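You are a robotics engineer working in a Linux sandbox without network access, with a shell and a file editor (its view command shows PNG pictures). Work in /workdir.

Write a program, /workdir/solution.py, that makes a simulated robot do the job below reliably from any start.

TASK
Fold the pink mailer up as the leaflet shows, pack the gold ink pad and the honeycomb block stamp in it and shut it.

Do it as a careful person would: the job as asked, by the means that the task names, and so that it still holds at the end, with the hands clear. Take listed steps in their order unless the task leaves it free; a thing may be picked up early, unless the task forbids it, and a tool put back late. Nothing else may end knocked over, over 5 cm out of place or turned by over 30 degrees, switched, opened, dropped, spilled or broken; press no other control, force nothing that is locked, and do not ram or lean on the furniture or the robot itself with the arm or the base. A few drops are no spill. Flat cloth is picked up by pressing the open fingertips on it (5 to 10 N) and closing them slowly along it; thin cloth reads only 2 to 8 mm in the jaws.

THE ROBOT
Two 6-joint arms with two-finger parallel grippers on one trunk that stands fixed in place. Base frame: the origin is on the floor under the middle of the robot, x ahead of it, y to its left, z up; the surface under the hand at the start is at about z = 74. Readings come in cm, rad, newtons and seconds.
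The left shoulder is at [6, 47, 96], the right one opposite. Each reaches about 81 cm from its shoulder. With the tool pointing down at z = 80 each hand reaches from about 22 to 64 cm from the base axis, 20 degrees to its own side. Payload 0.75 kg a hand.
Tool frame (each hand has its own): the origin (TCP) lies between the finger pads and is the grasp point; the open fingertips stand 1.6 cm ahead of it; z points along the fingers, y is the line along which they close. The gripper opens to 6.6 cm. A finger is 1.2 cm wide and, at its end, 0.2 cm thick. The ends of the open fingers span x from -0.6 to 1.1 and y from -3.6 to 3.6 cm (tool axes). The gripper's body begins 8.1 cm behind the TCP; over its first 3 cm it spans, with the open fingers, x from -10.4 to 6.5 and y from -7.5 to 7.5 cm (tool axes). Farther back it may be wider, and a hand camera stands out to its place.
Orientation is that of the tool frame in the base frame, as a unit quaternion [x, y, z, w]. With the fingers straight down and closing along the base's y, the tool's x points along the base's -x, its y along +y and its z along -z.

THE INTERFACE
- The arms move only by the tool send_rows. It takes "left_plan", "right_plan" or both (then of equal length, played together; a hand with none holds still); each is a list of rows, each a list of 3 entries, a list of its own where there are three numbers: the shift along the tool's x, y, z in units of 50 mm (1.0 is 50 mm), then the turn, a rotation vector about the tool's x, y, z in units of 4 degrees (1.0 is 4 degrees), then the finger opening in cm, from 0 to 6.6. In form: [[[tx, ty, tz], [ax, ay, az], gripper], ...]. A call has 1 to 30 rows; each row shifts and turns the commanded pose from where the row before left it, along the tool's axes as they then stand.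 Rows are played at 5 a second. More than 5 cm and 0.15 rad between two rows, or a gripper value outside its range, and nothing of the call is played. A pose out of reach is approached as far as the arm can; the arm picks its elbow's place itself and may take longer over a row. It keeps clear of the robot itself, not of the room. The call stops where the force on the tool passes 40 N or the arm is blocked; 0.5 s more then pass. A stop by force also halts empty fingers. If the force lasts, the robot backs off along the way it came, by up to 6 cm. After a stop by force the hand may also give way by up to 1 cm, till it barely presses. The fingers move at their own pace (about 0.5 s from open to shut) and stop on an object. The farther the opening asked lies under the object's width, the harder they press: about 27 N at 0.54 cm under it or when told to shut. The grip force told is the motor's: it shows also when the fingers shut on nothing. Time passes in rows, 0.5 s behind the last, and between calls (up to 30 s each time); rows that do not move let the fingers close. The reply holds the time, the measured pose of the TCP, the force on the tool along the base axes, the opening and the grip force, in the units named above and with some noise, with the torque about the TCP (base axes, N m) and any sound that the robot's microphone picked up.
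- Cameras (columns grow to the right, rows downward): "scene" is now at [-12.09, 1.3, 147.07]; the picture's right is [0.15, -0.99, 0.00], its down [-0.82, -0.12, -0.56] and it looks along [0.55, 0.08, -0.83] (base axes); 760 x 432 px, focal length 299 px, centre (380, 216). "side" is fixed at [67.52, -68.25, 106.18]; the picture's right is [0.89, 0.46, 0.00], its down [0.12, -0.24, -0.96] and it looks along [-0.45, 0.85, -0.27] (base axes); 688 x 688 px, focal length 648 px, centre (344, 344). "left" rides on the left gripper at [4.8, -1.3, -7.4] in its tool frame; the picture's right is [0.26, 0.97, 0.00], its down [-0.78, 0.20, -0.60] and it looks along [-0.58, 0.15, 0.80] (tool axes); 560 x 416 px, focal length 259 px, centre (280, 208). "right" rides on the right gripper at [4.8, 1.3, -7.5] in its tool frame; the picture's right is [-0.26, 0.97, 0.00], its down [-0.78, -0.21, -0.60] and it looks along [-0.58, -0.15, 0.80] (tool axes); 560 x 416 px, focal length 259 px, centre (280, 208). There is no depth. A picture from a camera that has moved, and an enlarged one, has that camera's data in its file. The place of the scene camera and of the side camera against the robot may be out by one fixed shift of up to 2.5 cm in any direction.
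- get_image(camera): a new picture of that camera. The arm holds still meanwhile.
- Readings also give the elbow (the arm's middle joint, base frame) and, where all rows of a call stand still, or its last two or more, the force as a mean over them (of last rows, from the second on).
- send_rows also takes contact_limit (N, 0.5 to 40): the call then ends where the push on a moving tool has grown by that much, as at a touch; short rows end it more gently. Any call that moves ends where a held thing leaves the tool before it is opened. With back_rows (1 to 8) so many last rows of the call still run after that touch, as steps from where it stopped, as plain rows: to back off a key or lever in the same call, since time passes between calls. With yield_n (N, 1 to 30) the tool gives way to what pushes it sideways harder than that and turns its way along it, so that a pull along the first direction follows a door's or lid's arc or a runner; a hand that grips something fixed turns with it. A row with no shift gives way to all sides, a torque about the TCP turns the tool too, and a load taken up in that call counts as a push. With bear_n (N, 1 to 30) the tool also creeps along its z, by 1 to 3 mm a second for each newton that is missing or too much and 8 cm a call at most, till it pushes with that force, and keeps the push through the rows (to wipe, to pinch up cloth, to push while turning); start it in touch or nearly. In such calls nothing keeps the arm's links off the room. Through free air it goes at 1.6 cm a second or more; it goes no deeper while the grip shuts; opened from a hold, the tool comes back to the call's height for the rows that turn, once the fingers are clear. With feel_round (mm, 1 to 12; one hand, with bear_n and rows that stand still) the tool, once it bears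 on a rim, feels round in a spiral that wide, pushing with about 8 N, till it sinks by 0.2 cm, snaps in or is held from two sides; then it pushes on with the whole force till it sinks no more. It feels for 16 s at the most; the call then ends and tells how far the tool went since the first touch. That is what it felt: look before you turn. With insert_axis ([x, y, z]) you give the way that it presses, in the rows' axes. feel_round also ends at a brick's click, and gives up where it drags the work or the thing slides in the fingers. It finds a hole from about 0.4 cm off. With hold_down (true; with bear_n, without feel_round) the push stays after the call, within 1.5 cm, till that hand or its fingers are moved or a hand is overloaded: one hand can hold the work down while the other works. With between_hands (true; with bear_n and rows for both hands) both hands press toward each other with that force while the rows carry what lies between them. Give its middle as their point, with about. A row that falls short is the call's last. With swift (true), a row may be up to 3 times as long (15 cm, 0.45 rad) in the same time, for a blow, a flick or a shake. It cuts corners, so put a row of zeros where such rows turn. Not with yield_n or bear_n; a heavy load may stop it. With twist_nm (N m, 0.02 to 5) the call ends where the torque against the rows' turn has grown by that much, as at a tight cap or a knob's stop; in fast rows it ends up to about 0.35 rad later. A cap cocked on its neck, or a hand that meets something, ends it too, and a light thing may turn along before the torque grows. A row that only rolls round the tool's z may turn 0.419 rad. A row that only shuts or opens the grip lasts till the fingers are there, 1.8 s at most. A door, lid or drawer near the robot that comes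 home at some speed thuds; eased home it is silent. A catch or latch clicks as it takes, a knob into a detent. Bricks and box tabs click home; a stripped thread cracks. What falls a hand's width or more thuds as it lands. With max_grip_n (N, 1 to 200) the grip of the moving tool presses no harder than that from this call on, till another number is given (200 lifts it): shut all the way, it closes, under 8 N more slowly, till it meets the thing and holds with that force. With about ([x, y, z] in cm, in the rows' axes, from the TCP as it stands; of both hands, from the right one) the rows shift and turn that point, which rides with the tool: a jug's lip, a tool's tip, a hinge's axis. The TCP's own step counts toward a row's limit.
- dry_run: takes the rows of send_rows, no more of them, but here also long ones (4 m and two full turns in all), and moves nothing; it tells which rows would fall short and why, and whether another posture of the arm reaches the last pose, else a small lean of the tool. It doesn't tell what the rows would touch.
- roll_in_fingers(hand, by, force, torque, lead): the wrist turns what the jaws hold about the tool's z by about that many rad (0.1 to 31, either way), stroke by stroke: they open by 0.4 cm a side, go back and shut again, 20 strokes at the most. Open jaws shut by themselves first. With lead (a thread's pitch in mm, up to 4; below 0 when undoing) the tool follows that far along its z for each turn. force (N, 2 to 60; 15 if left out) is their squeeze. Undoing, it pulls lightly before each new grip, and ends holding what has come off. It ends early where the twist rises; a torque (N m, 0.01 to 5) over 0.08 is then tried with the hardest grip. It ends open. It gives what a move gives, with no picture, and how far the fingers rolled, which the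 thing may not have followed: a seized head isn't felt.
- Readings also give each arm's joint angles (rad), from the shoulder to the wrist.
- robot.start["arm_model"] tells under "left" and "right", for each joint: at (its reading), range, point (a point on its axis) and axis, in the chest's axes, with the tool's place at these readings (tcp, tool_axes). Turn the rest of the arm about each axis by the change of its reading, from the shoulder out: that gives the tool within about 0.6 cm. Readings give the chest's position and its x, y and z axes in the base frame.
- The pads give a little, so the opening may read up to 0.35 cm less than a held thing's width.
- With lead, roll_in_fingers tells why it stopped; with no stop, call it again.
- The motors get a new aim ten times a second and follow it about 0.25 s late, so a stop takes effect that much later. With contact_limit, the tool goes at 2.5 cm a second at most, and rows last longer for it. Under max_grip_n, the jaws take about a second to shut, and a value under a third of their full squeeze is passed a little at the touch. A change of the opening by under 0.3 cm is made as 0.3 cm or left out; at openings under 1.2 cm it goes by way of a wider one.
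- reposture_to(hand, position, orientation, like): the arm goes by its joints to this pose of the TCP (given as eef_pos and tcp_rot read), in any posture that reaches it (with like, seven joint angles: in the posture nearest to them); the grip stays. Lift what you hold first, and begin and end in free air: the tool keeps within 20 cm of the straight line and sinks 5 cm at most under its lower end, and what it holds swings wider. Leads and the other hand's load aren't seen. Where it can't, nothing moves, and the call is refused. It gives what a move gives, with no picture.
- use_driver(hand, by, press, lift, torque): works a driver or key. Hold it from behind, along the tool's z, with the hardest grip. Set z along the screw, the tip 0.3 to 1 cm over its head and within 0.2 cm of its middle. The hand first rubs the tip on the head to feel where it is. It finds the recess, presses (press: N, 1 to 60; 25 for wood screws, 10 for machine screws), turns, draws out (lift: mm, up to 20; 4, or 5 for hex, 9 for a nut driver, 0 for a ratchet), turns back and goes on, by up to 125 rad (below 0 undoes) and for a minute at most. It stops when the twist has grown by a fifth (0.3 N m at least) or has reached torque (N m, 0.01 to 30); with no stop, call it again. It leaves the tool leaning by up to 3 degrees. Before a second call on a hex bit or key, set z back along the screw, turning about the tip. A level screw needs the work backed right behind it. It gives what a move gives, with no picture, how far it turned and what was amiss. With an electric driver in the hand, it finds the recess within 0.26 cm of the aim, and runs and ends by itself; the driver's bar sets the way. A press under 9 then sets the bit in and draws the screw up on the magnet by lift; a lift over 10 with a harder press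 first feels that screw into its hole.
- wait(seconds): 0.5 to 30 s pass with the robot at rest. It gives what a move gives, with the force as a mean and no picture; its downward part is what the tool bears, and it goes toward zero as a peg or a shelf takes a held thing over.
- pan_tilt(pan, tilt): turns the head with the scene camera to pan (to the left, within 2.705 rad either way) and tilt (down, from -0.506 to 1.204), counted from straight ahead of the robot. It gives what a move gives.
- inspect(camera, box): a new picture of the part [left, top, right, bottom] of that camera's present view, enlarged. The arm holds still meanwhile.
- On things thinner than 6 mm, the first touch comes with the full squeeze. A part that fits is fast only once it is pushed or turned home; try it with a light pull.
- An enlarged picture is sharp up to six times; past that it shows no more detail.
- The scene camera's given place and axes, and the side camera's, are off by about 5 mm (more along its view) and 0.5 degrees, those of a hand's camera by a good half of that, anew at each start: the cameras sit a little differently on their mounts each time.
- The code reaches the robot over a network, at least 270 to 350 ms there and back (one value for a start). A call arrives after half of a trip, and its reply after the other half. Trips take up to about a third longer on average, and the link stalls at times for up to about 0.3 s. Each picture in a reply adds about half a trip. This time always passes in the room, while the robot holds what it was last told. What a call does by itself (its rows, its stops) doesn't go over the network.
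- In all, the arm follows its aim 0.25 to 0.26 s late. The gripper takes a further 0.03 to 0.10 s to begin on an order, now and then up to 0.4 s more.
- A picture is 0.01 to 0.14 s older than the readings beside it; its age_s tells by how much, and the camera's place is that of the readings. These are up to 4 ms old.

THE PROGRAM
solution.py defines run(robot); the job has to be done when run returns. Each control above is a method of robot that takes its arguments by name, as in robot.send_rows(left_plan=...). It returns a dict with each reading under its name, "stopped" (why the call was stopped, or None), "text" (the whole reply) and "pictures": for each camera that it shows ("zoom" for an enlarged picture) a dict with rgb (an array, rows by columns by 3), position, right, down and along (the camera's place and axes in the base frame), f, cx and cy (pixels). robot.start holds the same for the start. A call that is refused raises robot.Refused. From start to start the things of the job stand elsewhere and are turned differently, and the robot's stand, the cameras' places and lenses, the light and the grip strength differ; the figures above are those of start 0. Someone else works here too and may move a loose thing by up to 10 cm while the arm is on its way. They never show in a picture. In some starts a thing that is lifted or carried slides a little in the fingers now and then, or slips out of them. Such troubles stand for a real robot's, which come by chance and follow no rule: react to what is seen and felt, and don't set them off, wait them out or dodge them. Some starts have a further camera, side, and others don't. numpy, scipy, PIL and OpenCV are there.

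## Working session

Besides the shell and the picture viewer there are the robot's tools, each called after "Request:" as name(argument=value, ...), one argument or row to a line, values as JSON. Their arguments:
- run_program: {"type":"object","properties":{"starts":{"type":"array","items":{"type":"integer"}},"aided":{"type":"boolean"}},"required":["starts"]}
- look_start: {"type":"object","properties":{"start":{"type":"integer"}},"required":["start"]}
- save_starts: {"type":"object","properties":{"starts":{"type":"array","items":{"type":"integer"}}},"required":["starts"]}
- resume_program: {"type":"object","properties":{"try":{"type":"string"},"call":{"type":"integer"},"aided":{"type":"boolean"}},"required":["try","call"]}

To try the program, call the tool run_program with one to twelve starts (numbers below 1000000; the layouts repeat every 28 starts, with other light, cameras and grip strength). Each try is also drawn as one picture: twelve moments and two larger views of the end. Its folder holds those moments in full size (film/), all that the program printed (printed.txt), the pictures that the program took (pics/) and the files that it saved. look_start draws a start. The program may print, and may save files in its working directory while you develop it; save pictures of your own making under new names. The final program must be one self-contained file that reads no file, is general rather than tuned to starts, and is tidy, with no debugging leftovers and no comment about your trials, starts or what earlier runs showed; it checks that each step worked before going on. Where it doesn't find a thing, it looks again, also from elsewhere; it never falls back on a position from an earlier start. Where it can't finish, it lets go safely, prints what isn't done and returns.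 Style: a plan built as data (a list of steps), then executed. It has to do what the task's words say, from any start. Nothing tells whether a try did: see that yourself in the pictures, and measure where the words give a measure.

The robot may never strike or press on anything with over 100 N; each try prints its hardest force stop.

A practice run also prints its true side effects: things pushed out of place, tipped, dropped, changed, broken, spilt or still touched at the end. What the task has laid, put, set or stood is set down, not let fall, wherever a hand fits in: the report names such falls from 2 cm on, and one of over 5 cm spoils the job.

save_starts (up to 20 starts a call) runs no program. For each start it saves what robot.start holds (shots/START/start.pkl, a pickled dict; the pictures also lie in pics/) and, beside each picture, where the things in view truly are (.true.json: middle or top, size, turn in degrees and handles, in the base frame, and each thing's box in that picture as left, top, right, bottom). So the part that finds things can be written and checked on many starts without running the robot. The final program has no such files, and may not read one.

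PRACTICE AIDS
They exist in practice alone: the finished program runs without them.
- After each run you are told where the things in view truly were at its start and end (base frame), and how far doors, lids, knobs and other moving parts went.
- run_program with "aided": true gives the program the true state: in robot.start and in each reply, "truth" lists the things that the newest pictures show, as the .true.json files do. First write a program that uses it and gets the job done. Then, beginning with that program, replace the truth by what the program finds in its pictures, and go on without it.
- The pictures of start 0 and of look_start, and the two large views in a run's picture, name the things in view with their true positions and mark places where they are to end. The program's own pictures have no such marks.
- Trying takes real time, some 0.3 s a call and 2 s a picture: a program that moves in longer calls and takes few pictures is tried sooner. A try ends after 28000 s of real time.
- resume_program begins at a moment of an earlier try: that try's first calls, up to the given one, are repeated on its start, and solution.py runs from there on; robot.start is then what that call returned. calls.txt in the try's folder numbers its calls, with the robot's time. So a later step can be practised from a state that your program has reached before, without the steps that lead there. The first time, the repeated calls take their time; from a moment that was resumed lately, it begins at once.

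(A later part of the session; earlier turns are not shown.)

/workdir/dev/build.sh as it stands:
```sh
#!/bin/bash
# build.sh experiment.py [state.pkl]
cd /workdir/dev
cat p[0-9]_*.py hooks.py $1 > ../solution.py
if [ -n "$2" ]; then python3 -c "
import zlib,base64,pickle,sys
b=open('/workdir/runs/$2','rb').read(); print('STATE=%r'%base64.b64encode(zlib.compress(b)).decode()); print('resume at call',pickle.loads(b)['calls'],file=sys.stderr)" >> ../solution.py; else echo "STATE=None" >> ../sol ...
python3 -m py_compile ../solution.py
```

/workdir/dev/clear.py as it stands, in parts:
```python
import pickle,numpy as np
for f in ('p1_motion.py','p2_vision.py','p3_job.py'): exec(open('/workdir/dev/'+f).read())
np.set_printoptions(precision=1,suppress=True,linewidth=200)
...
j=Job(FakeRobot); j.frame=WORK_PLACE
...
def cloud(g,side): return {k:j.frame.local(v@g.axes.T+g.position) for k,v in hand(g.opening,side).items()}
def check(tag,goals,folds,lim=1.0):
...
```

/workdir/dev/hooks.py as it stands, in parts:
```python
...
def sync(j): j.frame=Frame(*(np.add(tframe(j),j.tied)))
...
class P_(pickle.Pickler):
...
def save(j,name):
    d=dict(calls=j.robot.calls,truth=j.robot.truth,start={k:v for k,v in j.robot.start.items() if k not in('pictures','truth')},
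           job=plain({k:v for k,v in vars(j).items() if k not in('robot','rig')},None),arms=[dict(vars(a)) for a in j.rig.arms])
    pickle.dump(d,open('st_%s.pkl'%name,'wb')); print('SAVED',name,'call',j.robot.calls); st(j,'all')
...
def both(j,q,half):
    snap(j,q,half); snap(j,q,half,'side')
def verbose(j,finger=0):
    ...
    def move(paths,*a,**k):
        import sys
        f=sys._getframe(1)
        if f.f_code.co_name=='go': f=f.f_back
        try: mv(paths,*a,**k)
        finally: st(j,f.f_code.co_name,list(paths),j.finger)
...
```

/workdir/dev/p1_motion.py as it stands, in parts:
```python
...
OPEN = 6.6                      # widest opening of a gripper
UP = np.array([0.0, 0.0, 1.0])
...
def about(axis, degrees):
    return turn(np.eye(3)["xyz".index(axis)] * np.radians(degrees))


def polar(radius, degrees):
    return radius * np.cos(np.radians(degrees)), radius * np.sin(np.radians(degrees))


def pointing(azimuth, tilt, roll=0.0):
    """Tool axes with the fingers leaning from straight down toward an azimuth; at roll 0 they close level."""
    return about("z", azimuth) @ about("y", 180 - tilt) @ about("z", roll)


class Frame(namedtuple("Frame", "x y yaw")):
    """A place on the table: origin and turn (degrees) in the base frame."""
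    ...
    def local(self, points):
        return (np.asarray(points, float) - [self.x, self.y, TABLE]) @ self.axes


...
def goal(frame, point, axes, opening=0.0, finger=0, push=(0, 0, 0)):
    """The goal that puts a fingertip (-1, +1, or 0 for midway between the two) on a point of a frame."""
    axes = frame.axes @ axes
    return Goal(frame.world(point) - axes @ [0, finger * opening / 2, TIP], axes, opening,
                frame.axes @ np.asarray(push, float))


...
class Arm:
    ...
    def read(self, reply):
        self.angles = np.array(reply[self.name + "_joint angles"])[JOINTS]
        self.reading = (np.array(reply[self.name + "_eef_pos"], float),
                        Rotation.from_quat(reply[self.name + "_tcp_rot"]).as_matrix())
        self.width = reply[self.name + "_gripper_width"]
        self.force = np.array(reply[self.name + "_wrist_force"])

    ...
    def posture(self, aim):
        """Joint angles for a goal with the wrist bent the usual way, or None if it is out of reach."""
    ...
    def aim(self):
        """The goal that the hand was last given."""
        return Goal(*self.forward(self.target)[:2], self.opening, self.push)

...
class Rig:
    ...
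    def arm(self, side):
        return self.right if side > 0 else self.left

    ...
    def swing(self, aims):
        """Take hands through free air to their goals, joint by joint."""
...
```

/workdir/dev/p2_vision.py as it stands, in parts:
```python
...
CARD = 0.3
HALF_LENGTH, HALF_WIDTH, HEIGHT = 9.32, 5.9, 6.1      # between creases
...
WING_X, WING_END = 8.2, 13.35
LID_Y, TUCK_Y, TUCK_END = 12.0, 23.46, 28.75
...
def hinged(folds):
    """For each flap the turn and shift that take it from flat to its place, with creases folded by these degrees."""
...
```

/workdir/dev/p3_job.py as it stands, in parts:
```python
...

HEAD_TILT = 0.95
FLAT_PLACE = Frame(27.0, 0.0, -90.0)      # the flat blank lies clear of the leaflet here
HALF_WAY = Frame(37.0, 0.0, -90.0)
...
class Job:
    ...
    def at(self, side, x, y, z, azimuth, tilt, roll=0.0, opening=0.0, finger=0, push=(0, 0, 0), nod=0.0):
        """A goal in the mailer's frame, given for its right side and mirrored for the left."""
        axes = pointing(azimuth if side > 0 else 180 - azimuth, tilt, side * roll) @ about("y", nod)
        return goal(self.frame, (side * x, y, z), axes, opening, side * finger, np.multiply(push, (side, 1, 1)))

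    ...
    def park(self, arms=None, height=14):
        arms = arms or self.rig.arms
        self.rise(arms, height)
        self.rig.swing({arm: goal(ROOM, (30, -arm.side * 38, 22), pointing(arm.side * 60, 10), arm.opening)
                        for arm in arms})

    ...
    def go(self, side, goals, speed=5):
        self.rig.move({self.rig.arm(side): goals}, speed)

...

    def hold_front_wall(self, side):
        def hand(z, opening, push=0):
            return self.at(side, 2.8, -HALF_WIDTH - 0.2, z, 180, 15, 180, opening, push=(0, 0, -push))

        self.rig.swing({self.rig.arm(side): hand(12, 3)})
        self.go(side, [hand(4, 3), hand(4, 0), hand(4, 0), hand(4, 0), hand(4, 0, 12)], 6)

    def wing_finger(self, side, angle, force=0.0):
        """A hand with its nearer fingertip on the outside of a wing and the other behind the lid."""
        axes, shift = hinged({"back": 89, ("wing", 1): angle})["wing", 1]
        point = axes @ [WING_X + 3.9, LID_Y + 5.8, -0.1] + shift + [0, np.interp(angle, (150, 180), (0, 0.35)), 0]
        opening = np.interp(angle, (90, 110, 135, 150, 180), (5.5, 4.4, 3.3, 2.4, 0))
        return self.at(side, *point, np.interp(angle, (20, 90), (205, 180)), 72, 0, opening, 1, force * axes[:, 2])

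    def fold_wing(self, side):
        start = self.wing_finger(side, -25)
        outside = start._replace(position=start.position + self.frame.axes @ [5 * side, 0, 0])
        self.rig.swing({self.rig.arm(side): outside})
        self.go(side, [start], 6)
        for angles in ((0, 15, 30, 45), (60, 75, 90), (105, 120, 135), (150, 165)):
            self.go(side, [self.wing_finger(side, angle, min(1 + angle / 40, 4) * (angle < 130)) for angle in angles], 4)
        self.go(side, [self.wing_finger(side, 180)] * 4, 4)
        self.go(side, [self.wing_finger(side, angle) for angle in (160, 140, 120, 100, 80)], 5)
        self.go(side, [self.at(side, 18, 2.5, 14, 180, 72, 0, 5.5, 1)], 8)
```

Request:
resume_program(
  try="041_start3",
  call=349,
  aided=true,
)

```text
start 3: the program ran to its end; ended at 732 s after 83 calls; force stops 0; side effects: parcel front is still touched; picture: runs/043_start3/film.png
truly, at the start (base frame, cm): pink mailer middle [29.5, 0.7, 74.1], turned -120.0 degrees; gold ink pad middle [39.5, 32.0, 74.9], turned 152.0 degrees; pink mailer inside top [29.8, 0.5, 74.3], turned -120.0 degrees; honeycomb block stamp middle [36.8, -35.5, 74.9], turned -96.0 degrees; pink mailer right lid wing middle [39.8, -17.2, 74.1], turned to 0.0 degrees (shut 90.0, open 0.0); pink mailer right back ear middle [31.4, -13.8, 74.1], turned to 0.0 degrees (shut 90.0, open 0.0); pink mailer lid middle [44.9, -8.1, 74.1], turned to -0.0 degrees (shut 90.0, open 0.0); pink mailer left front ear middle [27.6, 15.2, 74.1], turned to -0.0 degrees (shut 90.0, open 0.0); pink mailer left outer wall middle [35.6, 11.5, 74.1], turned to -0.0 degrees (shut 90.0, open 0.0); pink mailer left wall top middle [37.3, 14.4, 74.1], turned to 0.0 degrees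 (shut 90.0, open 0.0); pink mailer back wall middle [37.3, -3.7, 74.1], turned to -0.0 degrees (shut 90.0, open 0.0); pink mailer left inner wall middle [39.0, 17.3, 74.1], turned to 0.0 degrees (shut 90.0, open 0.0); pink mailer tuck flap middle [52.2, -12.3, 74.1], turned to -0.0 degrees (shut 90.0, open 0.0); pink mailer right outer wall middle [23.3, -10.1, 74.1], turned to -0.0 degrees (shut 90.0, open 0.0); pink mailer right wall top middle [21.7, -13.0, 74.1], turned to 0.0 degrees (shut 90.0, open 0.0); pink mailer right inner wall middle [20.0, -15.9, 74.1], turned to 0.0 degrees (shut 90.0, open 0.0)
truly, at the end (base frame, cm): pink mailer middle [38.2, -0.4, 74.2], turned -100.0 degrees; gold ink pad middle [39.8, 2.5, 75.2], turned 79.0 degrees; pink mailer inside top [38.6, -0.5, 74.3], turned -100.0 degrees; honeycomb block stamp middle [38.7, -3.7, 75.3], turned -100.0 degrees; pink mailer front wall middle [32.4, 0.6, 77.2], turned to 89.7 degrees (shut 90.0, open 0.0); pink mailer right front ear middle [33.5, -8.7, 77.1], turned to 89.5 degrees (shut 90.0, open 0.0); pink mailer right inner wall middle [36.8, -8.9, 77.4], turned to 98.3 degrees (shut 90.0, open 0.0); pink mailer right wall top middle [36.7, -9.3, 80.3], turned to 81.0 degrees (shut 90.0, open 0.0); pink mailer right outer wall middle [36.7, -9.6, 77.2], turned to 89.6 degrees (shut 90.0, open 0.0); pink mailer right back ear middle [39.9, -9.9, 77.0], turned to 89.5 degrees (shut 90.0, open 0.0); pink mailer back wall middle [44.0, -1.4, 77.2], turned to 90.8 degrees (shut 90.0, open 0.0); pink mailer left front ear middle [36.5, 9.0, 77.1], turned to 89.5 degrees (shut 90.0, open 0.0); pink mailer lid middle [43.3, -1.3, 86.0], turned to 5.6 degrees (shut 90.0, open 0.0); pink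 mailer left inner wall middle [39.7, 8.1, 77.4], turned to 98.5 degrees (shut 90.0, open 0.0); pink mailer left wall top middle [39.8, 8.5, 80.3], turned to 80.7 degrees (shut 90.0, open 0.0); pink mailer left outer wall middle [39.8, 8.8, 77.2], turned to 89.6 degrees (shut 90.0, open 0.0)
truly, parts that move: pink mailer right lid wing turns from 90 (shut) to 0 (open) degrees: 0 at the start, 0 to 48.2 on the way, 22.2 at the end; pink mailer right back ear turns from 90 (shut) to 0 (open) degrees: 0 at the start, 0 to 89.5 on the way, 89.5 at the end; pink mailer lid turns from 90 (shut) to 0 (open) degrees: -0 at the start, -0 to 12.7 on the way, 5.6 at the end; pink mailer left front ear turns from 90 (shut) to 0 (open) degrees: -0 at the start, -0 to 89.5 on the way, 89.5 at the end; pink mailer left outer wall turns from 90 (shut) to 0 (open) degrees: -0 at the start, -0 to 89.6 on the way, 89.6 at the end; pink mailer left wall top turns from 90 (shut) to 0 (open) degrees: 0 at the start, 0 to 80.7 on the way, 80.7 at the end; pink mailer back wall turns from 90 (shut) to 0 (open) degrees: -0 at the start, -0 to 91.3 on the way, 90.8 at the end; pink mailer left inner wall turns from 90 (shut) to 0 (open) degrees: 0 at the start, 0 to 98.7 on the way, 98.5 at the end
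.6] e[ 0.2 -0.3 -0.4] F[ 5  4 -1] w6.00
gold ink pad [-2.91  0.65  1.2 ] 179.52530909821257 0
378 pack |  | 40.4 0.5 74.1 -95 t0 r[35.7 -1.   0.8] e[-0.4 -0.4  0.1] F[ 1 -1  3] w6.60
380 pack |  | 40.4 0.5 74.1 -95 t0 r[35.6 -1.   0.8] e[-0.5 -0.3  0.1] F[ 1 -1  4] w4.92
383 pack |  | 40.4 0.5 74.1 -95 t0 r[35.9 -1.  11.9] e[-0.2 -0.3 -0.1] F[ 0  0 -4] w4.92
387 pack |  | 40.4 0.5 74.1 -95 t0 r[ 3.2 -1.9  9.8] e[-0.2 -0.4 -0.2] F[ 9 -5  0] w4.92
389 pack |  | 40.4 0.5 74.1 -95 t0 r[2.9 0.4 1.1] e[-0.4 -0.1  0.2] F[ 2 -2  3] w4.92
391 pack |  | 40.4 0.4 74.1 -94 t0 r[2.9 0.6 1.1] e[-0.5  0.   0.2] F[2 0 3] w5.62
393 pack |  | 40.2 0.2 74.1 -94 t0 r[ 3.2 -0.9  8.3] e[-0.1 -0.1 -0.7] F[ 0  0 -4] w5.62
395 pack |  | 40.2 0.2 74.1 -94 t0 r[25.5 -3.1 12.9] e[-0.5 -0.1 -0.1] F[-6  3 -1] w5.62
397 rise |  | 40.2 0.2 74.1 -94 t0 r[25.6 -3.1 13. ] e[-0.4 -0.1 -0. ] F[-6  4 -2] w5.62
honeycomb block stamp [3.51 0.66 1.2 ] -0.4746909017874401 0
SAVED packed call 399
399 all | B?=89 F?=89 Lbe=90 Lfe?=90 Lin=99 Lwing=1 Lout=90 Ltop=81 lid?=0 Rbe=90 Rfe=90 Rin=98 Rwing=1 Rout=90 Rtop=81 tuck?=0 | 40.2 0.2 74.1 -94 t0 
404 hold_front_wall |  | 39.9 0.3 74.2 -94 t0 l[-2.6 -6.2  3.8] e[ 0.2 -0.2 -0.2] F[ 2  2 15] w0.19
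408 fold_wing |  | 39.8 0.3 74.2 -94 t0 r[11.2  7.8 12. ] e[-0.5 -0.1 -0.1] F[ 5 -9  3] w5.62
410 fold_wing | B=91 F=91 Rwing=17 | 39.8 0.3 74.4 -94 t2 r[11.4  4.  11.6] e[ 0.3  0.5 -0.6] F[ 1 10 -5] w5.59
412 fold_wing | lid=10 Rwing=48 | 39.8 0.4 74.4 -94 t3 r[ 9.   3.5 11.8] e[ 0.7  1.2 -0.3] F[ 3  8 -5] w5.59
414 fold_wing | Rwing=27 | 40.0 0.7 74.3 -92 t2 r[ 6.8  5.4 12.3] e[1.3 2.2 0.2] F[10 -2  4] w3.26
416 fold_wing | lid=9 | 40.0 0.7 74.3 -92 t1 r[ 5.1  6.3 12. ] e[ 0.6  1.2 -0. ] F[ 7 -3  4] w1.13
418 fold_wing | lid=5 Rwing=26 | 40.0 0.7 74.2 -92 t1 r[ 4.4  6.9 11.9] e[ 0.1  0.7 -0.2] F[ 4 -4  3] w0.00
420 fold_wing | lid=13 Rwing=22 | 38.8 -0.5 74.4 -99 t3 r[ 8.8  2.7 12.4] e[-0.2  0.3  0.3] F[ 1 -3  4] w5.45
422 fold_wing | lid=6 | 38.8 -0.5 74.2 -99 t0 r[17.6  2.4 13.8] e[-0.4 -0.1 -0.3] F[-2  6 -4] w5.50
424 experiment |  | 38.7 -0.4 74.1 -99 t0 l[-2.9 -5.2  2.6] e[-0.1 -1.  -1.4] F[-2 -2 -2] w3.00
426 rise |  | 38.7 -0.4 74.1 -99 t0 l[-2.8 -4.6 11.6] e[-0.  -0.4 -0.8] F[ 1  0 -4] w3.00 r[17.7  2.3 13.8] e[-0.3 -0.1 -0.2] F[-3  6 -5] w5.50
432 hold_front_wall |  | 38.2 -0.4 74.2 -100 t0 r[ 2.5 -6.3  3.9] e[-0.3 -0.3 -0.1] F[ 4 -1 17] w0.22
FAILED the left hand cannot reach [52. 14. 87.] [('experiment', 953), ('fold_wing', 840), ('swing', 238)]
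```

```bash
cd /workdir; cat runs/043_start3/printed.txt | sed -n 4,34p| cut -c1-150
```

```text
362 pack |  | 40.5 0.3 74.1 -94 t0 l[-2.8 -1.8  9.9] e[ 0.2 -0.3 -0.1] F[-8 -5  0] w5.30
364 pack |  | 40.5 0.3 74.1 -94 t0 l[-2.7  0.5  1.1] e[ 0.3 -0.   0.2] F[-7 -6  7] w5.30
366 pack |  | 40.5 0.3 74.1 -94 t0 l[-2.6  0.7  1.1] e[0.4 0.2 0.2] F[ 5  3 -1] w6.00
368 pack |  | 40.4 0.5 74.1 -95 t0 l[-3.  -1.3  8. ] e[ 0.  -0.5 -1. ] F[ 4  2 -4] w6.00
370 pack |  | 40.4 0.5 74.1 -95 t0 l[-25.8  -3.2  12.5] e[ 0.2 -0.2 -0.5] F[ 4  5 -2] w6.00
372 rise |  | 40.4 0.5 74.1 -95 t0 l[-25.8  -3.3  12.6] e[ 0.2 -0.3 -0.4] F[ 5  4 -1] w6.00
gold ink pad [-2.91  0.65  1.2 ] 179.52530909821257 0
378 pack |  | 40.4 0.5 74.1 -95 t0 r[35.7 -1.   0.8] e[-0.4 -0.4  0.1] F[ 1 -1  3] w6.60
380 pack |  | 40.4 0.5 74.1 -95 t0 r[35.6 -1.   0.8] e[-0.5 -0.3  0.1] F[ 1 -1  4] w4.92
383 pack |  | 40.4 0.5 74.1 -95 t0 r[35.9 -1.  11.9] e[-0.2 -0.3 -0.1] F[ 0  0 -4] w4.92
387 pack |  | 40.4 0.5 74.1 -95 t0 r[ 3.2 -1.9  9.8] e[-0.2 -0.4 -0.2] F[ 9 -5  0] w4.92
389 pack |  | 40.4 0.5 74.1 -95 t0 r[2.9 0.4 1.1] e[-0.4 -0.1  0.2] F[ 2 -2  3] w4.92
391 pack |  | 40.4 0.4 74.1 -94 t0 r[2.9 0.6 1.1] e[-0.5  0.   0.2] F[2 0 3] w5.62
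393 pack |  | 40.2 0.2 74.1 -94 t0 r[ 3.2 -0.9  8.3] e[-0.1 -0.1 -0.7] F[ 0  0 -4] w5.62
395 pack |  | 40.2 0.2 74.1 -94 t0 r[25.5 -3.1 12.9] e[-0.5 -0.1 -0.1] F[-6  3 -1] w5.62
397 rise |  | 40.2 0.2 74.1 -94 t0 r[25.6 -3.1 13. ] e[-0.4 -0.1 -0. ] F[-6  4 -2] w5.62
honeycomb block stamp [3.51 0.66 1.2 ] -0.4746909017874401 0
SAVED packed call 399
399 all | B?=89 F?=89 Lbe=90 Lfe?=90 Lin=99 Lwing=1 Lout=90 Ltop=81 lid?=0 Rbe=90 Rfe=90 Rin=98 Rwing=1 Rout=90 Rtop=81 tuck?=0 | 40.2 0.2 74.1 -94 t0
404 hold_front_wall |  | 39.9 0.3 74.2 -94 t0 l[-2.6 -6.2  3.8] e[ 0.2 -0.2 -0.2] F[ 2  2 15] w0.19
408 fold_wing |  | 39.8 0.3 74.2 -94 t0 r[11.2  7.8 12. ] e[-0.5 -0.1 -0.1] F[ 5 -9  3] w5.62
410 fold_wing | B=91 F=91 Rwing=17 | 39.8 0.3 74.4 -94 t2 r[11.4  4.  11.6] e[ 0.3  0.5 -0.6] F[ 1 10 -5] w5.59
412 fold_wing | lid=10 Rwing=48 | 39.8 0.4 74.4 -94 t3 r[ 9.   3.5 11.8] e[ 0.7  1.2 -0.3] F[ 3  8 -5] w5.59
414 fold_wing | Rwing=27 | 40.0 0.7 74.3 -92 t2 r[ 6.8  5.4 12.3] e[1.3 2.2 0.2] F[10 -2  4] w3.26
416 fold_wing | lid=9 | 40.0 0.7 74.3 -92 t1 r[ 5.1  6.3 12. ] e[ 0.6  1.2 -0. ] F[ 7 -3  4] w1.13
418 fold_wing | lid=5 Rwing=26 | 40.0 0.7 74.2 -92 t1 r[ 4.4  6.9 11.9] e[ 0.1  0.7 -0.2] F[ 4 -4  3] w0.00
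420 fold_wing | lid=13 Rwing=22 | 38.8 -0.5 74.4 -99 t3 r[ 8.8  2.7 12.4] e[-0.2  0.3  0.3] F[ 1 -3  4] w5.45
422 fold_wing | lid=6 | 38.8 -0.5 74.2 -99 t0 r[17.6  2.4 13.8] e[-0.4 -0.1 -0.3] F[-2  6 -4] w5.50
424 experiment |  | 38.7 -0.4 74.1 -99 t0 l[-2.9 -5.2  2.6] e[-0.1 -1.  -1.4] F[-2 -2 -2] w3.00
426 rise |  | 38.7 -0.4 74.1 -99 t0 l[-2.8 -4.6 11.6] e[-0.  -0.4 -0.8] F[ 1  0 -4] w3.00 r[17.7  2.3 13.8] e[-0.3 -0.1 -0.2] F[-3  6 -5] w5.50
432 hold_front_wall |  | 38.2 -0.4 74.2 -100 t0 r[ 2.5 -6.3  3.9] e[-0.3 -0.3 -0.1] F[ 4 -1 17] w0.22
```

```bash
cd /workdir/dev; python3 - <<'E'
s=open('p3_job.py').read()
a=s.index("    def wing_finger(")
s=s[:a]+'''    def wing_finger(self, side, angle, force=0.0, give=0.0):
        """A hand with its nearer fingertip on the outside of a wing and the other behind the lid."""
        x, y = polar(4.0, angle)
        y += give * np.interp(angle, (0, 20, 45, 70, 90, 110, 135), (0, 1.5, 2.1, 1.8, 1.3, 0.7, 0))
        opening = np.interp(angle, (90, 110, 135, 150, 180), (OPEN, 5.2, 3.6, 2.5, 0))
        push = polar(force, -90 - angle)
        return self.at(side, WING_X + x, HALF_WIDTH - 0.2 - y, 12, np.interp(angle, (20, 90), (192, 180)), 72, 0,
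                       opening, 1, (*push, 0))

    def fold_wing(self, side):
        start = self.wing_finger(side, -25)
        outside = start._replace(position=start.position + self.frame.axes @ [5 * side, -1, 0])
        self.rig.swing({self.rig.arm(side): outside})
        self.go(side, [start], 6)
        for angles in ((0, 10, 20), (32, 45), (58, 70), (80, 90), (100, 110), (122, 135), (150, 165)):
            self.go(side, [self.wing_finger(side, angle, min(1 + angle / 30, 5) * (angle < 130), 1) for angle in angles], 4)
        self.go(side, [self.wing_finger(side, 180)] * 4, 4)
        self.go(side, [self.wing_finger(side, angle) for angle in (160, 140, 120, 100, 80)], 5)
        self.go(side, [self.at(side, 18, 2.5, 14, 180, 72, 0, OPEN, 1)], 8)
'''
open('p3_job.py','w').write(s)
E
cat > x9.py <<'E'
def experiment(j):
    R=j.rig.right; L=j.rig.left; verbose(j,1)
    for s in (1,-1):
        j.hold_front_wall(-s); sync(j); j.fold_wing(s); j.go(-s,[j.rig.arm(-s).aim()._replace(push=0*UP),j.rig.arm(-s).aim()._replace(opening=2,push=0*UP)]); j.park(); sync(j)
    save(j,'wings'); both(j,(0,3,10),22)
E
./build.sh x9.py 043_start3/st_packed.pkl
```

```text
resume at call 399
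```

Request:
resume_program(
  try="043_start3",
  call=399,
  aided=true,
)

```text
start 3: the program ran to its end; ended at 770 s after 70 calls; force stops 0; side effects: none; picture: runs/044_start3/film.png
truly, at the start (base frame, cm): pink mailer middle [29.5, 0.7, 74.1], turned -120.0 degrees; gold ink pad middle [39.5, 32.0, 74.9], turned 152.0 degrees; pink mailer inside top [29.8, 0.5, 74.3], turned -120.0 degrees; honeycomb block stamp middle [36.8, -35.5, 74.9], turned -96.0 degrees; pink mailer right lid wing middle [39.8, -17.2, 74.1], turned to 0.0 degrees (shut 90.0, open 0.0); pink mailer right back ear middle [31.4, -13.8, 74.1], turned to 0.0 degrees (shut 90.0, open 0.0); pink mailer lid middle [44.9, -8.1, 74.1], turned to -0.0 degrees (shut 90.0, open 0.0); pink mailer left front ear middle [27.6, 15.2, 74.1], turned to -0.0 degrees (shut 90.0, open 0.0); pink mailer left outer wall middle [35.6, 11.5, 74.1], turned to -0.0 degrees (shut 90.0, open 0.0); pink mailer left wall top middle [37.3, 14.4, 74.1], turned to 0.0 degrees (shut 90.0, open 0.0); pink mailer back wall middle [37.3, -3.7, 74.1], turned to -0.0 degrees (shut 90.0, open 0.0); pink mailer left inner wall middle [39.0, 17.3, 74.1], turned to 0.0 degrees (shut 90.0, open 0.0); pink mailer tuck flap middle [52.2, -12.3, 74.1], turned to -0.0 degrees (shut 90.0, open 0.0); pink mailer right outer wall middle [23.3, -10.1, 74.1], turned to -0.0 degrees (shut 90.0, open 0.0); pink mailer right wall top middle [21.7, -13.0, 74.1], turned to 0.0 degrees (shut 90.0, open 0.0); pink mailer right inner wall middle [20.0, -15.9, 74.1], turned to 0.0 degrees (shut 90.0, open 0.0)
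truly, at the end (base frame, cm): pink mailer middle [39.2, 0.4, 74.1], turned -93.0 degrees; gold ink pad middle [40.5, 3.6, 75.2], turned 85.0 degrees; pink mailer inside top [39.6, 0.4, 74.3], turned -93.0 degrees; honeycomb block stamp middle [40.1, -2.9, 75.2], turned -93.0 degrees; pink mailer right lid wing middle [43.2, -10.1, 86.0], turned to 24.8 degrees (shut 90.0, open 0.0); pink mailer left lid wing middle [44.6, 10.4, 86.1], turned to 18.1 degrees (shut 90.0, open 0.0); pink mailer left wall top middle [39.7, 9.4, 80.3], turned to 81.2 degrees (shut 90.0, open 0.0); pink mailer right wall top middle [38.7, -8.6, 80.3], turned to 81.0 degrees (shut 90.0, open 0.0); pink mailer left outer wall middle [39.7, 9.7, 77.2], turned to 89.6 degrees (shut 90.0, open 0.0); pink mailer right front ear middle [35.4, -8.4, 77.1], turned to 89.5 degrees (shut 90.0, open 0.0); pink mailer right outer wall middle [38.6, -8.9, 77.2], turned to 89.6 degrees (shut 90.0, open 0.0); pink mailer left inner wall middle [39.7, 9.0, 77.4], turned to 98.1 degrees (shut 90.0, open 0.0); pink mailer right inner wall middle [38.7, -8.2, 77.4], turned to 98.3 degrees (shut 90.0, open 0.0); pink mailer left back ear middle [42.9, 9.2, 77.0], turned to 89.5 degrees (shut 90.0, open 0.0); pink mailer right back ear middle [41.9, -8.8, 77.0], turned to 89.5 degrees (shut 90.0, open 0.0); napkin middle [58.0, 56.1, 76.7], its own corners [[47.9, 66.7, 78.5], [51.7, 53.0, 74.0], [67.2, 46.6, 74.8], [73.1, 54.7, 75.5]], 23% lying open
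truly, parts that move: pink mailer right lid wing turns from 90 (shut) to 0 (open) degrees: 0 at the start, 0 to 59 on the way, 24.8 at the end; pink mailer right back ear turns from 90 (shut) to 0 (open) degrees: 0 at the start, 0 to 89.5 on the way, 89.5 at the end; pink mailer lid turns from 90 (shut) to 0 (open) degrees: -0 at the start, -0.8 to 6.6 on the way, 1.3 at the end; pink mailer left front ear turns from 90 (shut) to 0 (open) degrees: -0 at the start, -0 to -0 on the way, -0 at the end; pink mailer left outer wall turns from 90 (shut) to 0 (open) degrees: -0 at the start, -0 to 89.6 on the way, 89.6 at the end; pink mailer left wall top turns from 90 (shut) to 0 (open) degrees: 0 at the start, 0 to 81.2 on the way, 81.2 at the end; pink mailer back wall turns from 90 (shut) to 0 (open) degrees: -0 at the start, -0 to 91.3 on the way, 91 at the end; pink mailer left inner wall turns from 90 (shut) to 0 (open) degrees: 0 at the start, 0 to 98.7 on the way, 98.1 at the end
 6 -6] w6.60
417 fold_wing |  | 39.7 0.2 74.2 -95 t0 r[ 6.1  1.3 12.4] e[-0.7  0.1  0.4] F[ 5 -4  2] w5.23
419 fold_wing | Rwing=36 | 39.6 0.2 74.2 -95 t0 r[ 5.   2.9 12. ] e[-0.3  0.1  0. ] F[ 5 -5  4] w3.62
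421 fold_wing | lid=0 Rwing=18 | 39.7 0.3 74.1 -94 t0 r[ 4.3  5.  11.9] e[-0.   0.2 -0.1] F[ 7 -6  4] w1.08
423 fold_wing | B=90 Rwing=10 | 39.8 0.3 74.1 -94 t0 r[ 4.4  5.8 11.8] e[ 0.2  0.2 -0.2] F[ 7 -6  4] w0.19
425 fold_wing | lid=2 Rwing=24 | 39.7 0.3 74.2 -94 t0 r[ 8.5  1.7 12. ] e[-0.4 -0.1 -0. ] F[ 3 -6  1] w6.60
427 fold_wing |  | 39.7 0.3 74.2 -94 t0 r[17.6  2.2 13.6] e[-0.4 -0.3 -0.5] F[-3  6 -5] w6.60
429 experiment |  | 39.7 0.3 74.1 -94 t0 l[-2.7 -5.   3.7] e[ 0.1 -0.3 -0.3] F[-3 -1  2] w1.97
431 rise |  | 39.7 0.3 74.1 -94 t0 l[-2.8 -5.2 11.7] e[ 0.  -0.5 -0.8] F[ 0  1 -4] w1.97 r[17.7  2.1 13.6] e[-0.4 -0.4 -0.4] F[-2  5 -4] w6.60
437 hold_front_wall |  | 39.4 0.4 74.2 -94 t0 r[ 2.3 -6.2  4. ] e[-0.5 -0.2 -0. ] F[-2  2 12] w0.22
441 fold_wing |  | 39.4 0.4 74.2 -94 t0 l[-11.4   7.1  11.7] e[ 0.4 -0.3 -0.3] F[-2 -9  4] w6.60
443 fold_wing | B=91 F=91 Lwing=24 | 39.3 0.4 74.4 -94 t3 l[-12.    3.   11.5] e[-0.1  0.1 -0.5] F[ 0 11 -4] w6.55
445 fold_wing | Lwing=58 | 39.3 0.4 74.4 -93 t2 l[-11.    0.3  11.4] e[-0.  -0.4 -0.6] F[ 0  8 -4] w6.58
447 fold_wing | F=90 Lwing=24 | 39.3 0.4 74.2 -93 t0 l[-9.1 -0.6 11.6] e[ 0.5 -0.7 -0.5] F[ 3  8 -5] w6.60
449 fold_wing |  | 39.3 0.4 74.2 -93 t0 l[-7.7 -0.4 11.6] e[ 0.6 -0.7 -0.5] F[ 3  8 -5] w6.60
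451 fold_wing |  | 39.3 0.4 74.2 -94 t0 l[-6.1  1.1 12.4] e[ 0.7 -0.2  0.3] F[-4 -6  3] w5.18
453 fold_wing |  | 39.3 0.4 74.2 -94 t0 l[-5.1  2.8 12. ] e[ 0.2 -0.1 -0.1] F[-3 -6  3] w3.60
455 fold_wing | Lwing=18 lid=0 | 39.3 0.4 74.1 -94 t0 l[-4.2  4.7 11.9] e[ 0.1 -0.  -0.1] F[-7 -9  3] w1.22
457 fold_wing | Lwing=9 | 39.3 0.3 74.1 -94 t0 l[-4.4  5.7 11.9] e[-0.2  0.1 -0.1] F[-6 -9  6] w0.19
459 fold_wing | Lwing=18 lid=1 | 39.2 0.4 74.1 -93 t0 l[-8.7  1.4 11.9] e[ 0.2 -0.4 -0.1] F[-1 -6  2] w6.60
461 fold_wing |  | 39.2 0.4 74.1 -93 t0 l[-17.8   2.2  13.3] e[ 0.2 -0.3 -0.7] F[ 2  7 -4] w6.60
463 experiment |  | 39.2 0.4 74.1 -93 t0 r[ 2.6 -5.2  3.7] e[-0.3 -0.5 -0.3] F[ 3 -2  2] w2.02
465 rise |  | 39.2 0.4 74.1 -93 t0 l[-17.8   2.1  13.3] e[ 0.2 -0.4 -0.7] F[ 1  6 -4] w6.60 r[ 2.6 -5.3 11.8] e[-0.2 -0.5 -0.7] F[ 0  0 -4] w2.02
SAVED wings call 467
467 all | B?=91 F?=90 Lbe=90 Lfe?=90 Lin=98 Lwing=18 Lout=90 Ltop=81 lid?=1 Rbe=90 Rfe=90 Rin=98 Rwing=25 Rout=90 Rtop=81 tuck?=0 | 39.2 0.4 74.1 -93 t0
```

```bash
cd /workdir/dev; python3 - <<'E'
s=open('p3_job.py').read()
s=s.replace('''        x, y = polar(4.0, angle)
        y += give * np.interp(angle, (0, 20, 45, 70, 90, 110, 135), (0, 1.5, 2.1, 1.8, 1.3, 0.7, 0))''','''        x, y = polar(3.7, angle)
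        y += give * np.interp(angle, (0, 20, 60, 90, 125), (0, 1.3, 1.2, 0.5, 0))''')
open('p3_job.py','w').write(s)
E
./build.sh x9.py 043_start3/st_packed.pkl
```

```text
resume at call 399
```

Request:
resume_program(
  try="043_start3",
  call=399,
  aided=true,
)

```text
start 3: the program ran to its end; ended at 768 s after 70 calls; force stops 0; side effects: none; picture: runs/045_start3/film.png
truly, at the start (base frame, cm): pink mailer middle [29.5, 0.7, 74.1], turned -120.0 degrees; gold ink pad middle [39.5, 32.0, 74.9], turned 152.0 degrees; pink mailer inside top [29.8, 0.5, 74.3], turned -120.0 degrees; honeycomb block stamp middle [36.8, -35.5, 74.9], turned -96.0 degrees; pink mailer right lid wing middle [39.8, -17.2, 74.1], turned to 0.0 degrees (shut 90.0, open 0.0); pink mailer right back ear middle [31.4, -13.8, 74.1], turned to 0.0 degrees (shut 90.0, open 0.0); pink mailer lid middle [44.9, -8.1, 74.1], turned to -0.0 degrees (shut 90.0, open 0.0); pink mailer left front ear middle [27.6, 15.2, 74.1], turned to -0.0 degrees (shut 90.0, open 0.0); pink mailer left outer wall middle [35.6, 11.5, 74.1], turned to -0.0 degrees (shut 90.0, open 0.0); pink mailer left wall top middle [37.3, 14.4, 74.1], turned to 0.0 degrees (shut 90.0, open 0.0); pink mailer back wall middle [37.3, -3.7, 74.1], turned to -0.0 degrees (shut 90.0, open 0.0); pink mailer left inner wall middle [39.0, 17.3, 74.1], turned to 0.0 degrees (shut 90.0, open 0.0); pink mailer tuck flap middle [52.2, -12.3, 74.1], turned to -0.0 degrees (shut 90.0, open 0.0); pink mailer right outer wall middle [23.3, -10.1, 74.1], turned to -0.0 degrees (shut 90.0, open 0.0); pink mailer right wall top middle [21.7, -13.0, 74.1], turned to 0.0 degrees (shut 90.0, open 0.0); pink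 mailer right inner wall middle [20.0, -15.9, 74.1], turned to 0.0 degrees (shut 90.0, open 0.0)
truly, at the end (base frame, cm): pink mailer middle [39.2, 0.2, 74.1], turned -95.0 degrees; gold ink pad middle [40.5, 3.4, 75.2], turned 83.0 degrees; pink mailer inside top [39.6, 0.2, 74.3], turned -95.0 degrees; honeycomb block stamp middle [40.0, -3.2, 75.2], turned -94.0 degrees; pink mailer right lid wing middle [42.4, -8.3, 86.1], turned to 87.8 degrees (shut 90.0, open 0.0); pink mailer left wall top middle [39.9, 9.2, 80.3], turned to 81.0 degrees (shut 90.0, open 0.0); pink mailer left lid wing middle [43.7, 7.9, 86.1], turned to 95.0 degrees (shut 90.0, open 0.0); pink mailer right wall top middle [38.5, -8.8, 80.3], turned to 80.9 degrees (shut 90.0, open 0.0); pink mailer left outer wall middle [40.0, 9.6, 77.2], turned to 89.6 degrees (shut 90.0, open 0.0); pink mailer right outer wall middle [38.5, -9.1, 77.2], turned to 89.6 degrees (shut 90.0, open 0.0); pink mailer left inner wall middle [39.9, 8.8, 77.4], turned to 98.3 degrees (shut 90.0, open 0.0); pink mailer right inner wall middle [38.5, -8.4, 77.4], turned to 98.4 degrees (shut 90.0, open 0.0); pink mailer left back ear middle [43.2, 9.0, 77.1], turned to 89.5 degrees (shut 90.0, open 0.0); napkin middle [58.0, 56.1, 76.7], its own corners [[47.9, 66.7, 78.5], [51.7, 53.0, 74.0], [67.2, 46.6, 74.8], [73.1, 54.7, 75.5]], 23% lying open; pink mailer tuck flap middle [45.5, -0.3, 94.4], turned to -0.0 degrees (shut 90.0, open 0.0); pink mailer front wall middle [33.3, 0.7, 77.2], turned to 89.7 degrees (shut 90.0, open 0.0)
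truly, parts that move: pink mailer right lid wing turns from 90 (shut) to 0 (open) degrees: 0 at the start, 0 to 172 on the way, 87.8 at the end; pink mailer right back ear turns from 90 (shut) to 0 (open) degrees: 0 at the start, 0 to 0 on the way, 0 at the end; pink mailer lid turns from 90 (shut) to 0 (open) degrees: -0 at the start, -2.5 to 7.9 on the way, -0.7 at the end; pink mailer left front ear turns from 90 (shut) to 0 (open) degrees: -0 at the start, -0 to -0 on the way, -0 at the end; pink mailer left outer wall turns from 90 (shut) to 0 (open) degrees: -0 at the start, -0 to 89.6 on the way, 89.6 at the end; pink mailer left wall top turns from 90 (shut) to 0 (open) degrees: 0 at the start, 0 to 81 on the way, 81 at the end; pink mailer back wall turns from 90 (shut) to 0 (open) degrees: -0 at the start, -0 to 91.3 on the way, 89.5 at the end; pink mailer left inner wall turns from 90 (shut) to 0 (open) degrees: 0 at the start, 0 to 98.7 on the way, 98.3 at the end
r[ 6.4  2.2 12.3] e[-0.5  0.2  0.3] F[ 5 -6  2] w5.23
419 fold_wing | B=89 Rwing=139 | 39.6 0.2 74.2 -95 t0 r[ 5.3  3.3 12.1] e[-0.3  0.2  0.1] F[ 6 -6  5] w3.65
421 fold_wing | Rwing=169 | 39.6 0.2 74.1 -95 t0 r[ 4.5  5.  11.8] e[-0.1  0.2 -0.2] F[ 7 -7  3] w1.06
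423 fold_wing | Rwing=172 | 39.7 0.2 74.1 -94 t0 r[ 4.3  5.3 11.8] e[-0.2 -0.  -0.2] F[ 8 -8  4] w0.72
425 fold_wing | Rwing=95 | 39.7 0.2 74.2 -94 t0 r[ 8.6  1.9 11.9] e[-0.3 -0.2 -0.1] F[ 2 -5  2] w6.60
427 fold_wing |  | 39.7 0.2 74.2 -94 t0 r[17.8  2.3 13.7] e[-0.2 -0.2 -0.4] F[-3  6 -5] w6.60
429 experiment |  | 39.7 0.2 74.1 -94 t0 l[-2.7 -5.   3.6] e[ 0.2 -0.3 -0.4] F[-1  0  1] w1.97
431 rise |  | 39.7 0.2 74.1 -94 t0 l[-2.9 -4.9 11.7] e[-0.  -0.3 -0.7] F[ 1  0 -4] w1.97 r[17.8  2.2 13.8] e[-0.2 -0.3 -0.3] F[-3  5 -4] w6.60
437 hold_front_wall | Rwing=92 | 39.3 0.3 74.1 -95 t0 r[ 2.5 -6.2  4. ] e[-0.3 -0.2 -0. ] F[-5  3 16] w0.22
441 fold_wing |  | 39.3 0.3 74.2 -95 t0 l[-11.1   7.   11.8] e[ 0.4 -0.3 -0.2] F[-3 -9  3] w6.58
443 fold_wing | B=91 F=91 Lwing=24 lid=7 Rwing=88 | 39.2 0.3 74.5 -94 t3 l[-11.6   3.1  11.4] e[ 0.1 -0.1 -0.6] F[ 1 11 -5] w6.53
445 fold_wing | Lwing=44 | 39.2 0.3 74.5 -94 t3 l[-10.9   1.8  11.3] e[-0.1 -0.1 -0.7] F[ 0 10 -6] w6.55
447 fold_wing | Lwing=77 lid=4 | 39.2 0.3 74.4 -94 t2 l[-9.3  0.8 11.4] e[ 0.2 -0.4 -0.7] F[-1  8 -5] w6.58
449 fold_wing | F=90 Lwing=96 lid=2 | 39.2 0.3 74.2 -94 t0 l[-7.8  0.9 11.5] e[ 0.4 -0.6 -0.5] F[ 1  8 -5] w6.60
451 fold_wing | Lwing=116 lid=-1 | 39.2 0.3 74.1 -94 t0 l[-6.4  1.8 12. ] e[ 0.5 -0.2 -0. ] F[-4 -6  2] w5.23
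453 fold_wing | B=90 Lwing=134 | 39.2 0.3 74.1 -94 t0 l[-5.4  3.1 12. ] e[ 0.1 -0.  -0. ] F[-5 -7  3] w3.58
455 fold_wing | Lwing=168 | 39.2 0.3 74.1 -94 t0 l[-4.8  5.2 12. ] e[-0.2  0.3 -0. ] F[-6 -6  3] w1.01
457 fold_wing | Lwing=172 | 39.2 0.2 74.1 -95 t0 l[-4.4  5.4 11.9] e[ 0.1  0.  -0.1] F[-6 -8  4] w0.70
459 fold_wing | Lwing=95 | 39.2 0.2 74.1 -95 t0 l[-8.6  1.9 12.1] e[ 0.2 -0.1  0.1] F[-1 -7  3] w6.60
461 fold_wing |  | 39.2 0.2 74.2 -95 t0 l[-17.8   2.2  13.6] e[ 0.2 -0.3 -0.4] F[ 1  7 -5] w6.60
463 experiment |  | 39.2 0.2 74.1 -95 t0 r[ 2.6 -5.   3.9] e[-0.2 -0.3 -0.1] F[0 1 2] w2.02
465 rise |  | 39.2 0.2 74.1 -95 t0 l[-17.8   2.1  13.7] e[ 0.2 -0.4 -0.4] F[ 2  6 -4] w6.60 r[ 2.6 -5.  11.8] e[-0.3 -0.3 -0.6] F[ 0  0 -5] w2.02
SAVED wings call 467
467 all | B?=90 F=90 Lbe=90 Lfe?=90 Lin=98 Lwing=95 Lout=90 Ltop=81 lid?=-1 Rbe?=90 Rfe?=90 Rin=98 Rwing=88 Rout=90 Rtop=81 tuck=0 | 39.2 0.2 74.1 -95 t0
```

```bash
cd /workdir; cat runs/045_start3/printed.txt | sed -n 2,8p| cut -c1-150
```

```text
407 fold_wing |  | 39.8 0.3 74.2 -94 t0 r[11.2  7.2 12. ] e[-0.4 -0.1 -0.1] F[ 4 -7  3] w6.60
409 fold_wing | B=91 F=91 lid=8 Rwing=19 | 39.7 0.2 74.5 -94 t3 r[11.6  3.4 11.6] e[-0.   0.3 -0.5] F[-3 11 -4] w6.55
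411 fold_wing | Rwing=44 | 39.6 0.2 74.5 -95 t3 r[10.8  2.1 11.4] e[ 0.   0.2 -0.6] F[-1  9 -7] w6.58
413 fold_wing | lid=4 Rwing=79 | 39.6 0.2 74.3 -95 t1 r[ 9.1  0.9 11.6] e[-0.4 -0.3 -0.4] F[-1  7 -5] w6.60
415 fold_wing | F=90 lid=1 Rwing=100 | 39.6 0.2 74.2 -95 t0 r[ 7.7  1.  11.8] e[-0.5 -0.5 -0.3] F[-1  5 -6] w6.60
417 fold_wing | lid=-1 Rwing=120 | 39.6 0.2 74.2 -95 t0 r[ 6.4  2.2 12.3] e[-0.5  0.2  0.3] F[ 5 -6  2] w5.23
419 fold_wing | B=89 Rwing=139 | 39.6 0.2 74.2 -95 t0 r[ 5.3  3.3 12.1] e[-0.3  0.2  0.1] F[ 6 -6  5] w3.65
```

```bash
cd /workdir/dev; python3 - <<'E'
s=open('p3_job.py').read()
a=s.index("    def hold_front_wall("); b=s.index("    def wing_finger(")
s=s[:a]+'''    def hold_front_wall(self, side):
        def hand(z, opening, push=0):
            return self.at(side, 0.6, -HALF_WIDTH + 0.1, z, 180, 15, 180, opening, push=(0, 0, -push))

        self.rig.swing({self.rig.arm(side): hand(12, 3)})
        self.go(side, [hand(3.4, 3), hand(3.4, 0), hand(3.4, 0), hand(3.4, 0), hand(3.4, 0, 12)], 6)

    def let_go(self, side, opening):
        aim = self.rig.arm(side).aim()._replace(push=np.zeros(3))
        self.go(side, [aim, aim._replace(opening=opening), aim._replace(opening=opening)])

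    def tuck_fingers(self, angle, opening, x=5.2, force=0.0):
        """The right hand with the tuck flap between its fingers, from the side."""
        axes, shift = hinged({"back": 89, "tuck": angle})["tuck"]
        return goal(self.frame, axes @ [x, TUCK_Y + 3, CARD / 2] + shift, about("x", angle) @ pointing(180, 84, ROLL0),
                    opening, push=(0, force, 0))

    def fold_tuck(self):
        self.rig.swing({self.rig.right: self.tuck_fingers(0, 4, 14)})
        self.go(1, [self.tuck_fingers(0, 4)] + [self.tuck_fingers(0, 0)] * 3, 6)
        for angles in ((15, 30, 45), (60, 75), (90, 100), (112,)):
            self.go(1, [self.tuck_fingers(angle, 0, force=1 + angle / 50) for angle in angles], 4)
        self.go(1, [self.tuck_fingers(angle, 0) for angle in (95, 80, 62)] + [self.tuck_fingers(62, 2.5)] * 2
                + [self.tuck_fingers(62, 2.5, 15)], 6)

    def lid_fingers(self, lid, tuck, force=0.0, w=4.2):
        """The right hand with its nearer fingertip on the outside of the tuck flap and the other over the lid."""
        axes, shift = hinged({"back": 89, "lid": lid, "tuck": tuck})["tuck"]
        return self.at(1, *(axes @ [0, TUCK_Y + w, 0] + shift), 90, 20, ROLL1, OPEN, FINGER1, force * axes[:, 2])

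    def backstop(self, y, z, force=0.0):
        return self.at(-1, -1, HALF_WIDTH + 1.6 + y, z, 180, 40, 180, push=(0, -force, 0))

'''+s[b:]
s=s.replace("HEAD_TILT = 0.95","HEAD_TILT = 0.95\nROLL0, ROLL1, FINGER1 = 0, 90, 1")
open('p3_job.py','w').write(s)
E
cat > c2.py <<'E'
exec(open('clear.py').read())
j.frame=Frame(39.5,.3,-93)
B={'back':89,'front':88}
for s in (1,-1): B.update({('outer',s):90,('top',s):80,('inner',s):100,('back ear',s):90,('front ear',s):90})
H=j.at(-1,.6,-5.8,3.4,180,15,180,.3)
for ROLL0 in (0,180):
  for a in (0,60,112): check('r%d t%d'%(ROLL0,a),{1:j.tuck_fingers(a,.3),-1:H},{**B,'tuck':a},.4)
B.update({('wing',1):93,('wing',-1):93})
for ROLL1,FINGER1 in ((90,-1),(90,1),(-90,1),(-90,-1)):
  g=j.lid_fingers(55,110); c=cloud(g,1); print(ROLL1,FINGER1,j.frame.local(g.position),c['dummy'].mean(0),j.right.posture(g) if 0 else '')
E
python3 c2.py
```

```text
r0 t0 | R q=[  28   34  100  108   64 -136], f-1/tuck -0.0, f+1/tuck -0.0, L q=[ 55  41  83  13  45 134], f-1/front 0.2, f+1/front -0.1, hands 9.4
r0 t60 | R q=[ 31  33 110 121  64 151], f-1/tuck -0.0, f+1/tuck -0.0, L q=[ 55  41  83  13  45 134], f-1/front 0.2, f+1/front -0.1, hands 7.6
r0 t112 | R q=[ 32  39 109 127  72  93], f-1/tuck -0.0, f+1/tuck -0.0, f+1/wingR -0.0, L q=[ 55  41  83  13  45 134], f-1/front 0.2, f+1/front -0.1, rail/tuck 0.2, hands 6.8
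r180 t0 | R q=[ 28  34 100 108  64  44], f-1/tuck -0.0, f+1/tuck -0.0, L q=[ 55  41  83  13  45 134], f-1/front 0.2, f+1/front -0.1, hands 9.4
r180 t60 | R q=[ 31  33 110 121  65 -29], f-1/tuck -0.0, f+1/tuck -0.0, L q=[ 55  41  83  13  45 134], f-1/front 0.2, f+1/front -0.1, hands 7.6
r180 t112 | R q=[ 32  39 109 127  72 -87], f-1/tuck -0.0, f-1/wingR -0.0, f+1/tuck -0.0, L q=[ 55  41  83  13  45 134], f-1/front 0.2, f+1/front -0.1, rail/tuck 0.2, hands 6.8
90 -1 [ 0.  -2.  11.6] [ 8.3 -6.1 22.8] 
90 1 [ 0.  -8.2  9.4] [  8.3 -12.3  20.6] 
-90 1 [ 0.  -2.  11.6] [-8.3 -6.1 22.8] 
-90 -1 [-0.  -8.2  9.4] [ -8.3 -12.3  20.6] 
```

```bash
cd /workdir/dev; python3 - <<'E'
s=open('p3_job.py').read()
s=s.replace("\nROLL0, ROLL1, FINGER1 = 0, 90, 1","").replace("ROLL0","180").replace("ROLL1, OPEN, FINGER1","90, OPEN, -1")
s=s.replace("[hand(3.4, 3), hand(3.4, 0), hand(3.4, 0), hand(3.4, 0), hand(3.4, 0, 12)]","[hand(2.9, 3), hand(2.9, 0), hand(2.9, 0), hand(2.9, 0), hand(2.9, 0, 12)]")
s+='''
    def shut_lid(self):
        start = self.lid_fingers(0, 55)
        self.rig.swing({self.rig.right: start._replace(position=start.position + self.frame.axes @ [16, -1, 6])})
        self.go(1, [start._replace(position=start.position + self.frame.axes @ [0, 0.3, 5])], 10)
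        self.go(1, [start], 5)
        for stages in (((10, 62), (20, 65), (30, 68)), ((40, 70), (50, 73))):
            self.go(1, [self.lid_fingers(*stage, 1.5) for stage in stages], 4)
        self.rig.swing({self.rig.left: self.backstop(3, 14, x=14)})
        self.go(-1, [self.backstop(2, 6), self.backstop(0.3, 3.5)], 7)
        for lid, tuck in ((52, 85), (53, 100), (54, 114), (62, 114), (70, 112)):
            force = (tuck - 55) / 9
            self.rig.move({self.rig.right: [self.lid_fingers(lid, tuck, force)],
                           self.rig.left: [self.backstop(0, 3.5, force - 1)]}, 3)

    def press_lid(self):
        def hand(y, z, force=0):
            return self.at(1, 0, y, z, 90, 20, 90, OPEN, 1, (0, 0, -force))

        self.go(1, [hand(-0.6, 9.2)], 3)
        self.go(1, [hand(-2.0, 8, 4)], 3)
        self.go(1, [hand(-2.5, 6.4, 10)], 3)
        self.go(1, [hand(-2.5, 9), hand(-2.5, 14)], 4)
'''
s=s.replace('''    def backstop(self, y, z, force=0.0):
        return self.at(-1, -1, ''','''    def backstop(self, y, z, force=0.0, x=-1):
        return self.at(-1, x, ''')
open('p3_job.py','w').write(s)
E
cat >> c2.py <<'E'
print()
for l,t in ((0,58),(30,68),(50,73),(54,114),(70,112)):
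  G={1:j.lid_fingers(l,t)}
  if l>45: G[-1]=j.backstop(0,3.5)
  check('l%d t%d'%(l,t),G,{**B,'lid':l,'tuck':t},.4)
s=j.lid_fingers(0,55)
for d in ([16,-1,6],[0,.3,5]): check('app',{1:s._replace(position=s.position+j.frame.axes@d)},{**B,'tuck':58})
check('bs',{-1:j.backstop(3,14,x=14)},{**B,'lid':50,'tuck':73})
check('bs',{-1:j.backstop(2,6)},{**B,'lid':50,'tuck':73})
E
sed -i '/^for ROLL0/,+1d; /^for ROLL1/,+1d' c2.py; python3 c2.py
```

```text
l0 t58 | R q=[ 56  55  21 -17  93 146], f-1/tuck -0.1
l30 t68 | R q=[ 62  41  55 -19  76 158], f-1/tuck -0.0
l50 t73 | R q=[ 64  41  64 -20  68 164], f-1/tuck -0.0, L q=[39 54 65 47 45 96], f+1/back THRU, f+1/lid THRU, rail/lid THRU, rail/wingL -0.1, hands 3.5
l54 t114 | R q=[ 62  44  63 -20  66 162], f-1/tuck 0.0, L q=[39 54 65 47 45 96], f+1/back THRU, f+1/lid THRU, rail/lid THRU, rail/wingL 0.3, hands 2.5
l70 t112 | R q=[ 63  46  65 -21  62 165], f-1/tuck 0.0, f+1/lid 0.2, L q=[39 54 65 47 45 96], f+1/back THRU, f+1/lid THRU, hands 1.7
app | R q=[ 46  15  78 -16  74 142]
app | R q=None
bs | L q=[23 35 80 45 59 88]
bs | L q=[ 38  55  58  43  50 101]
```

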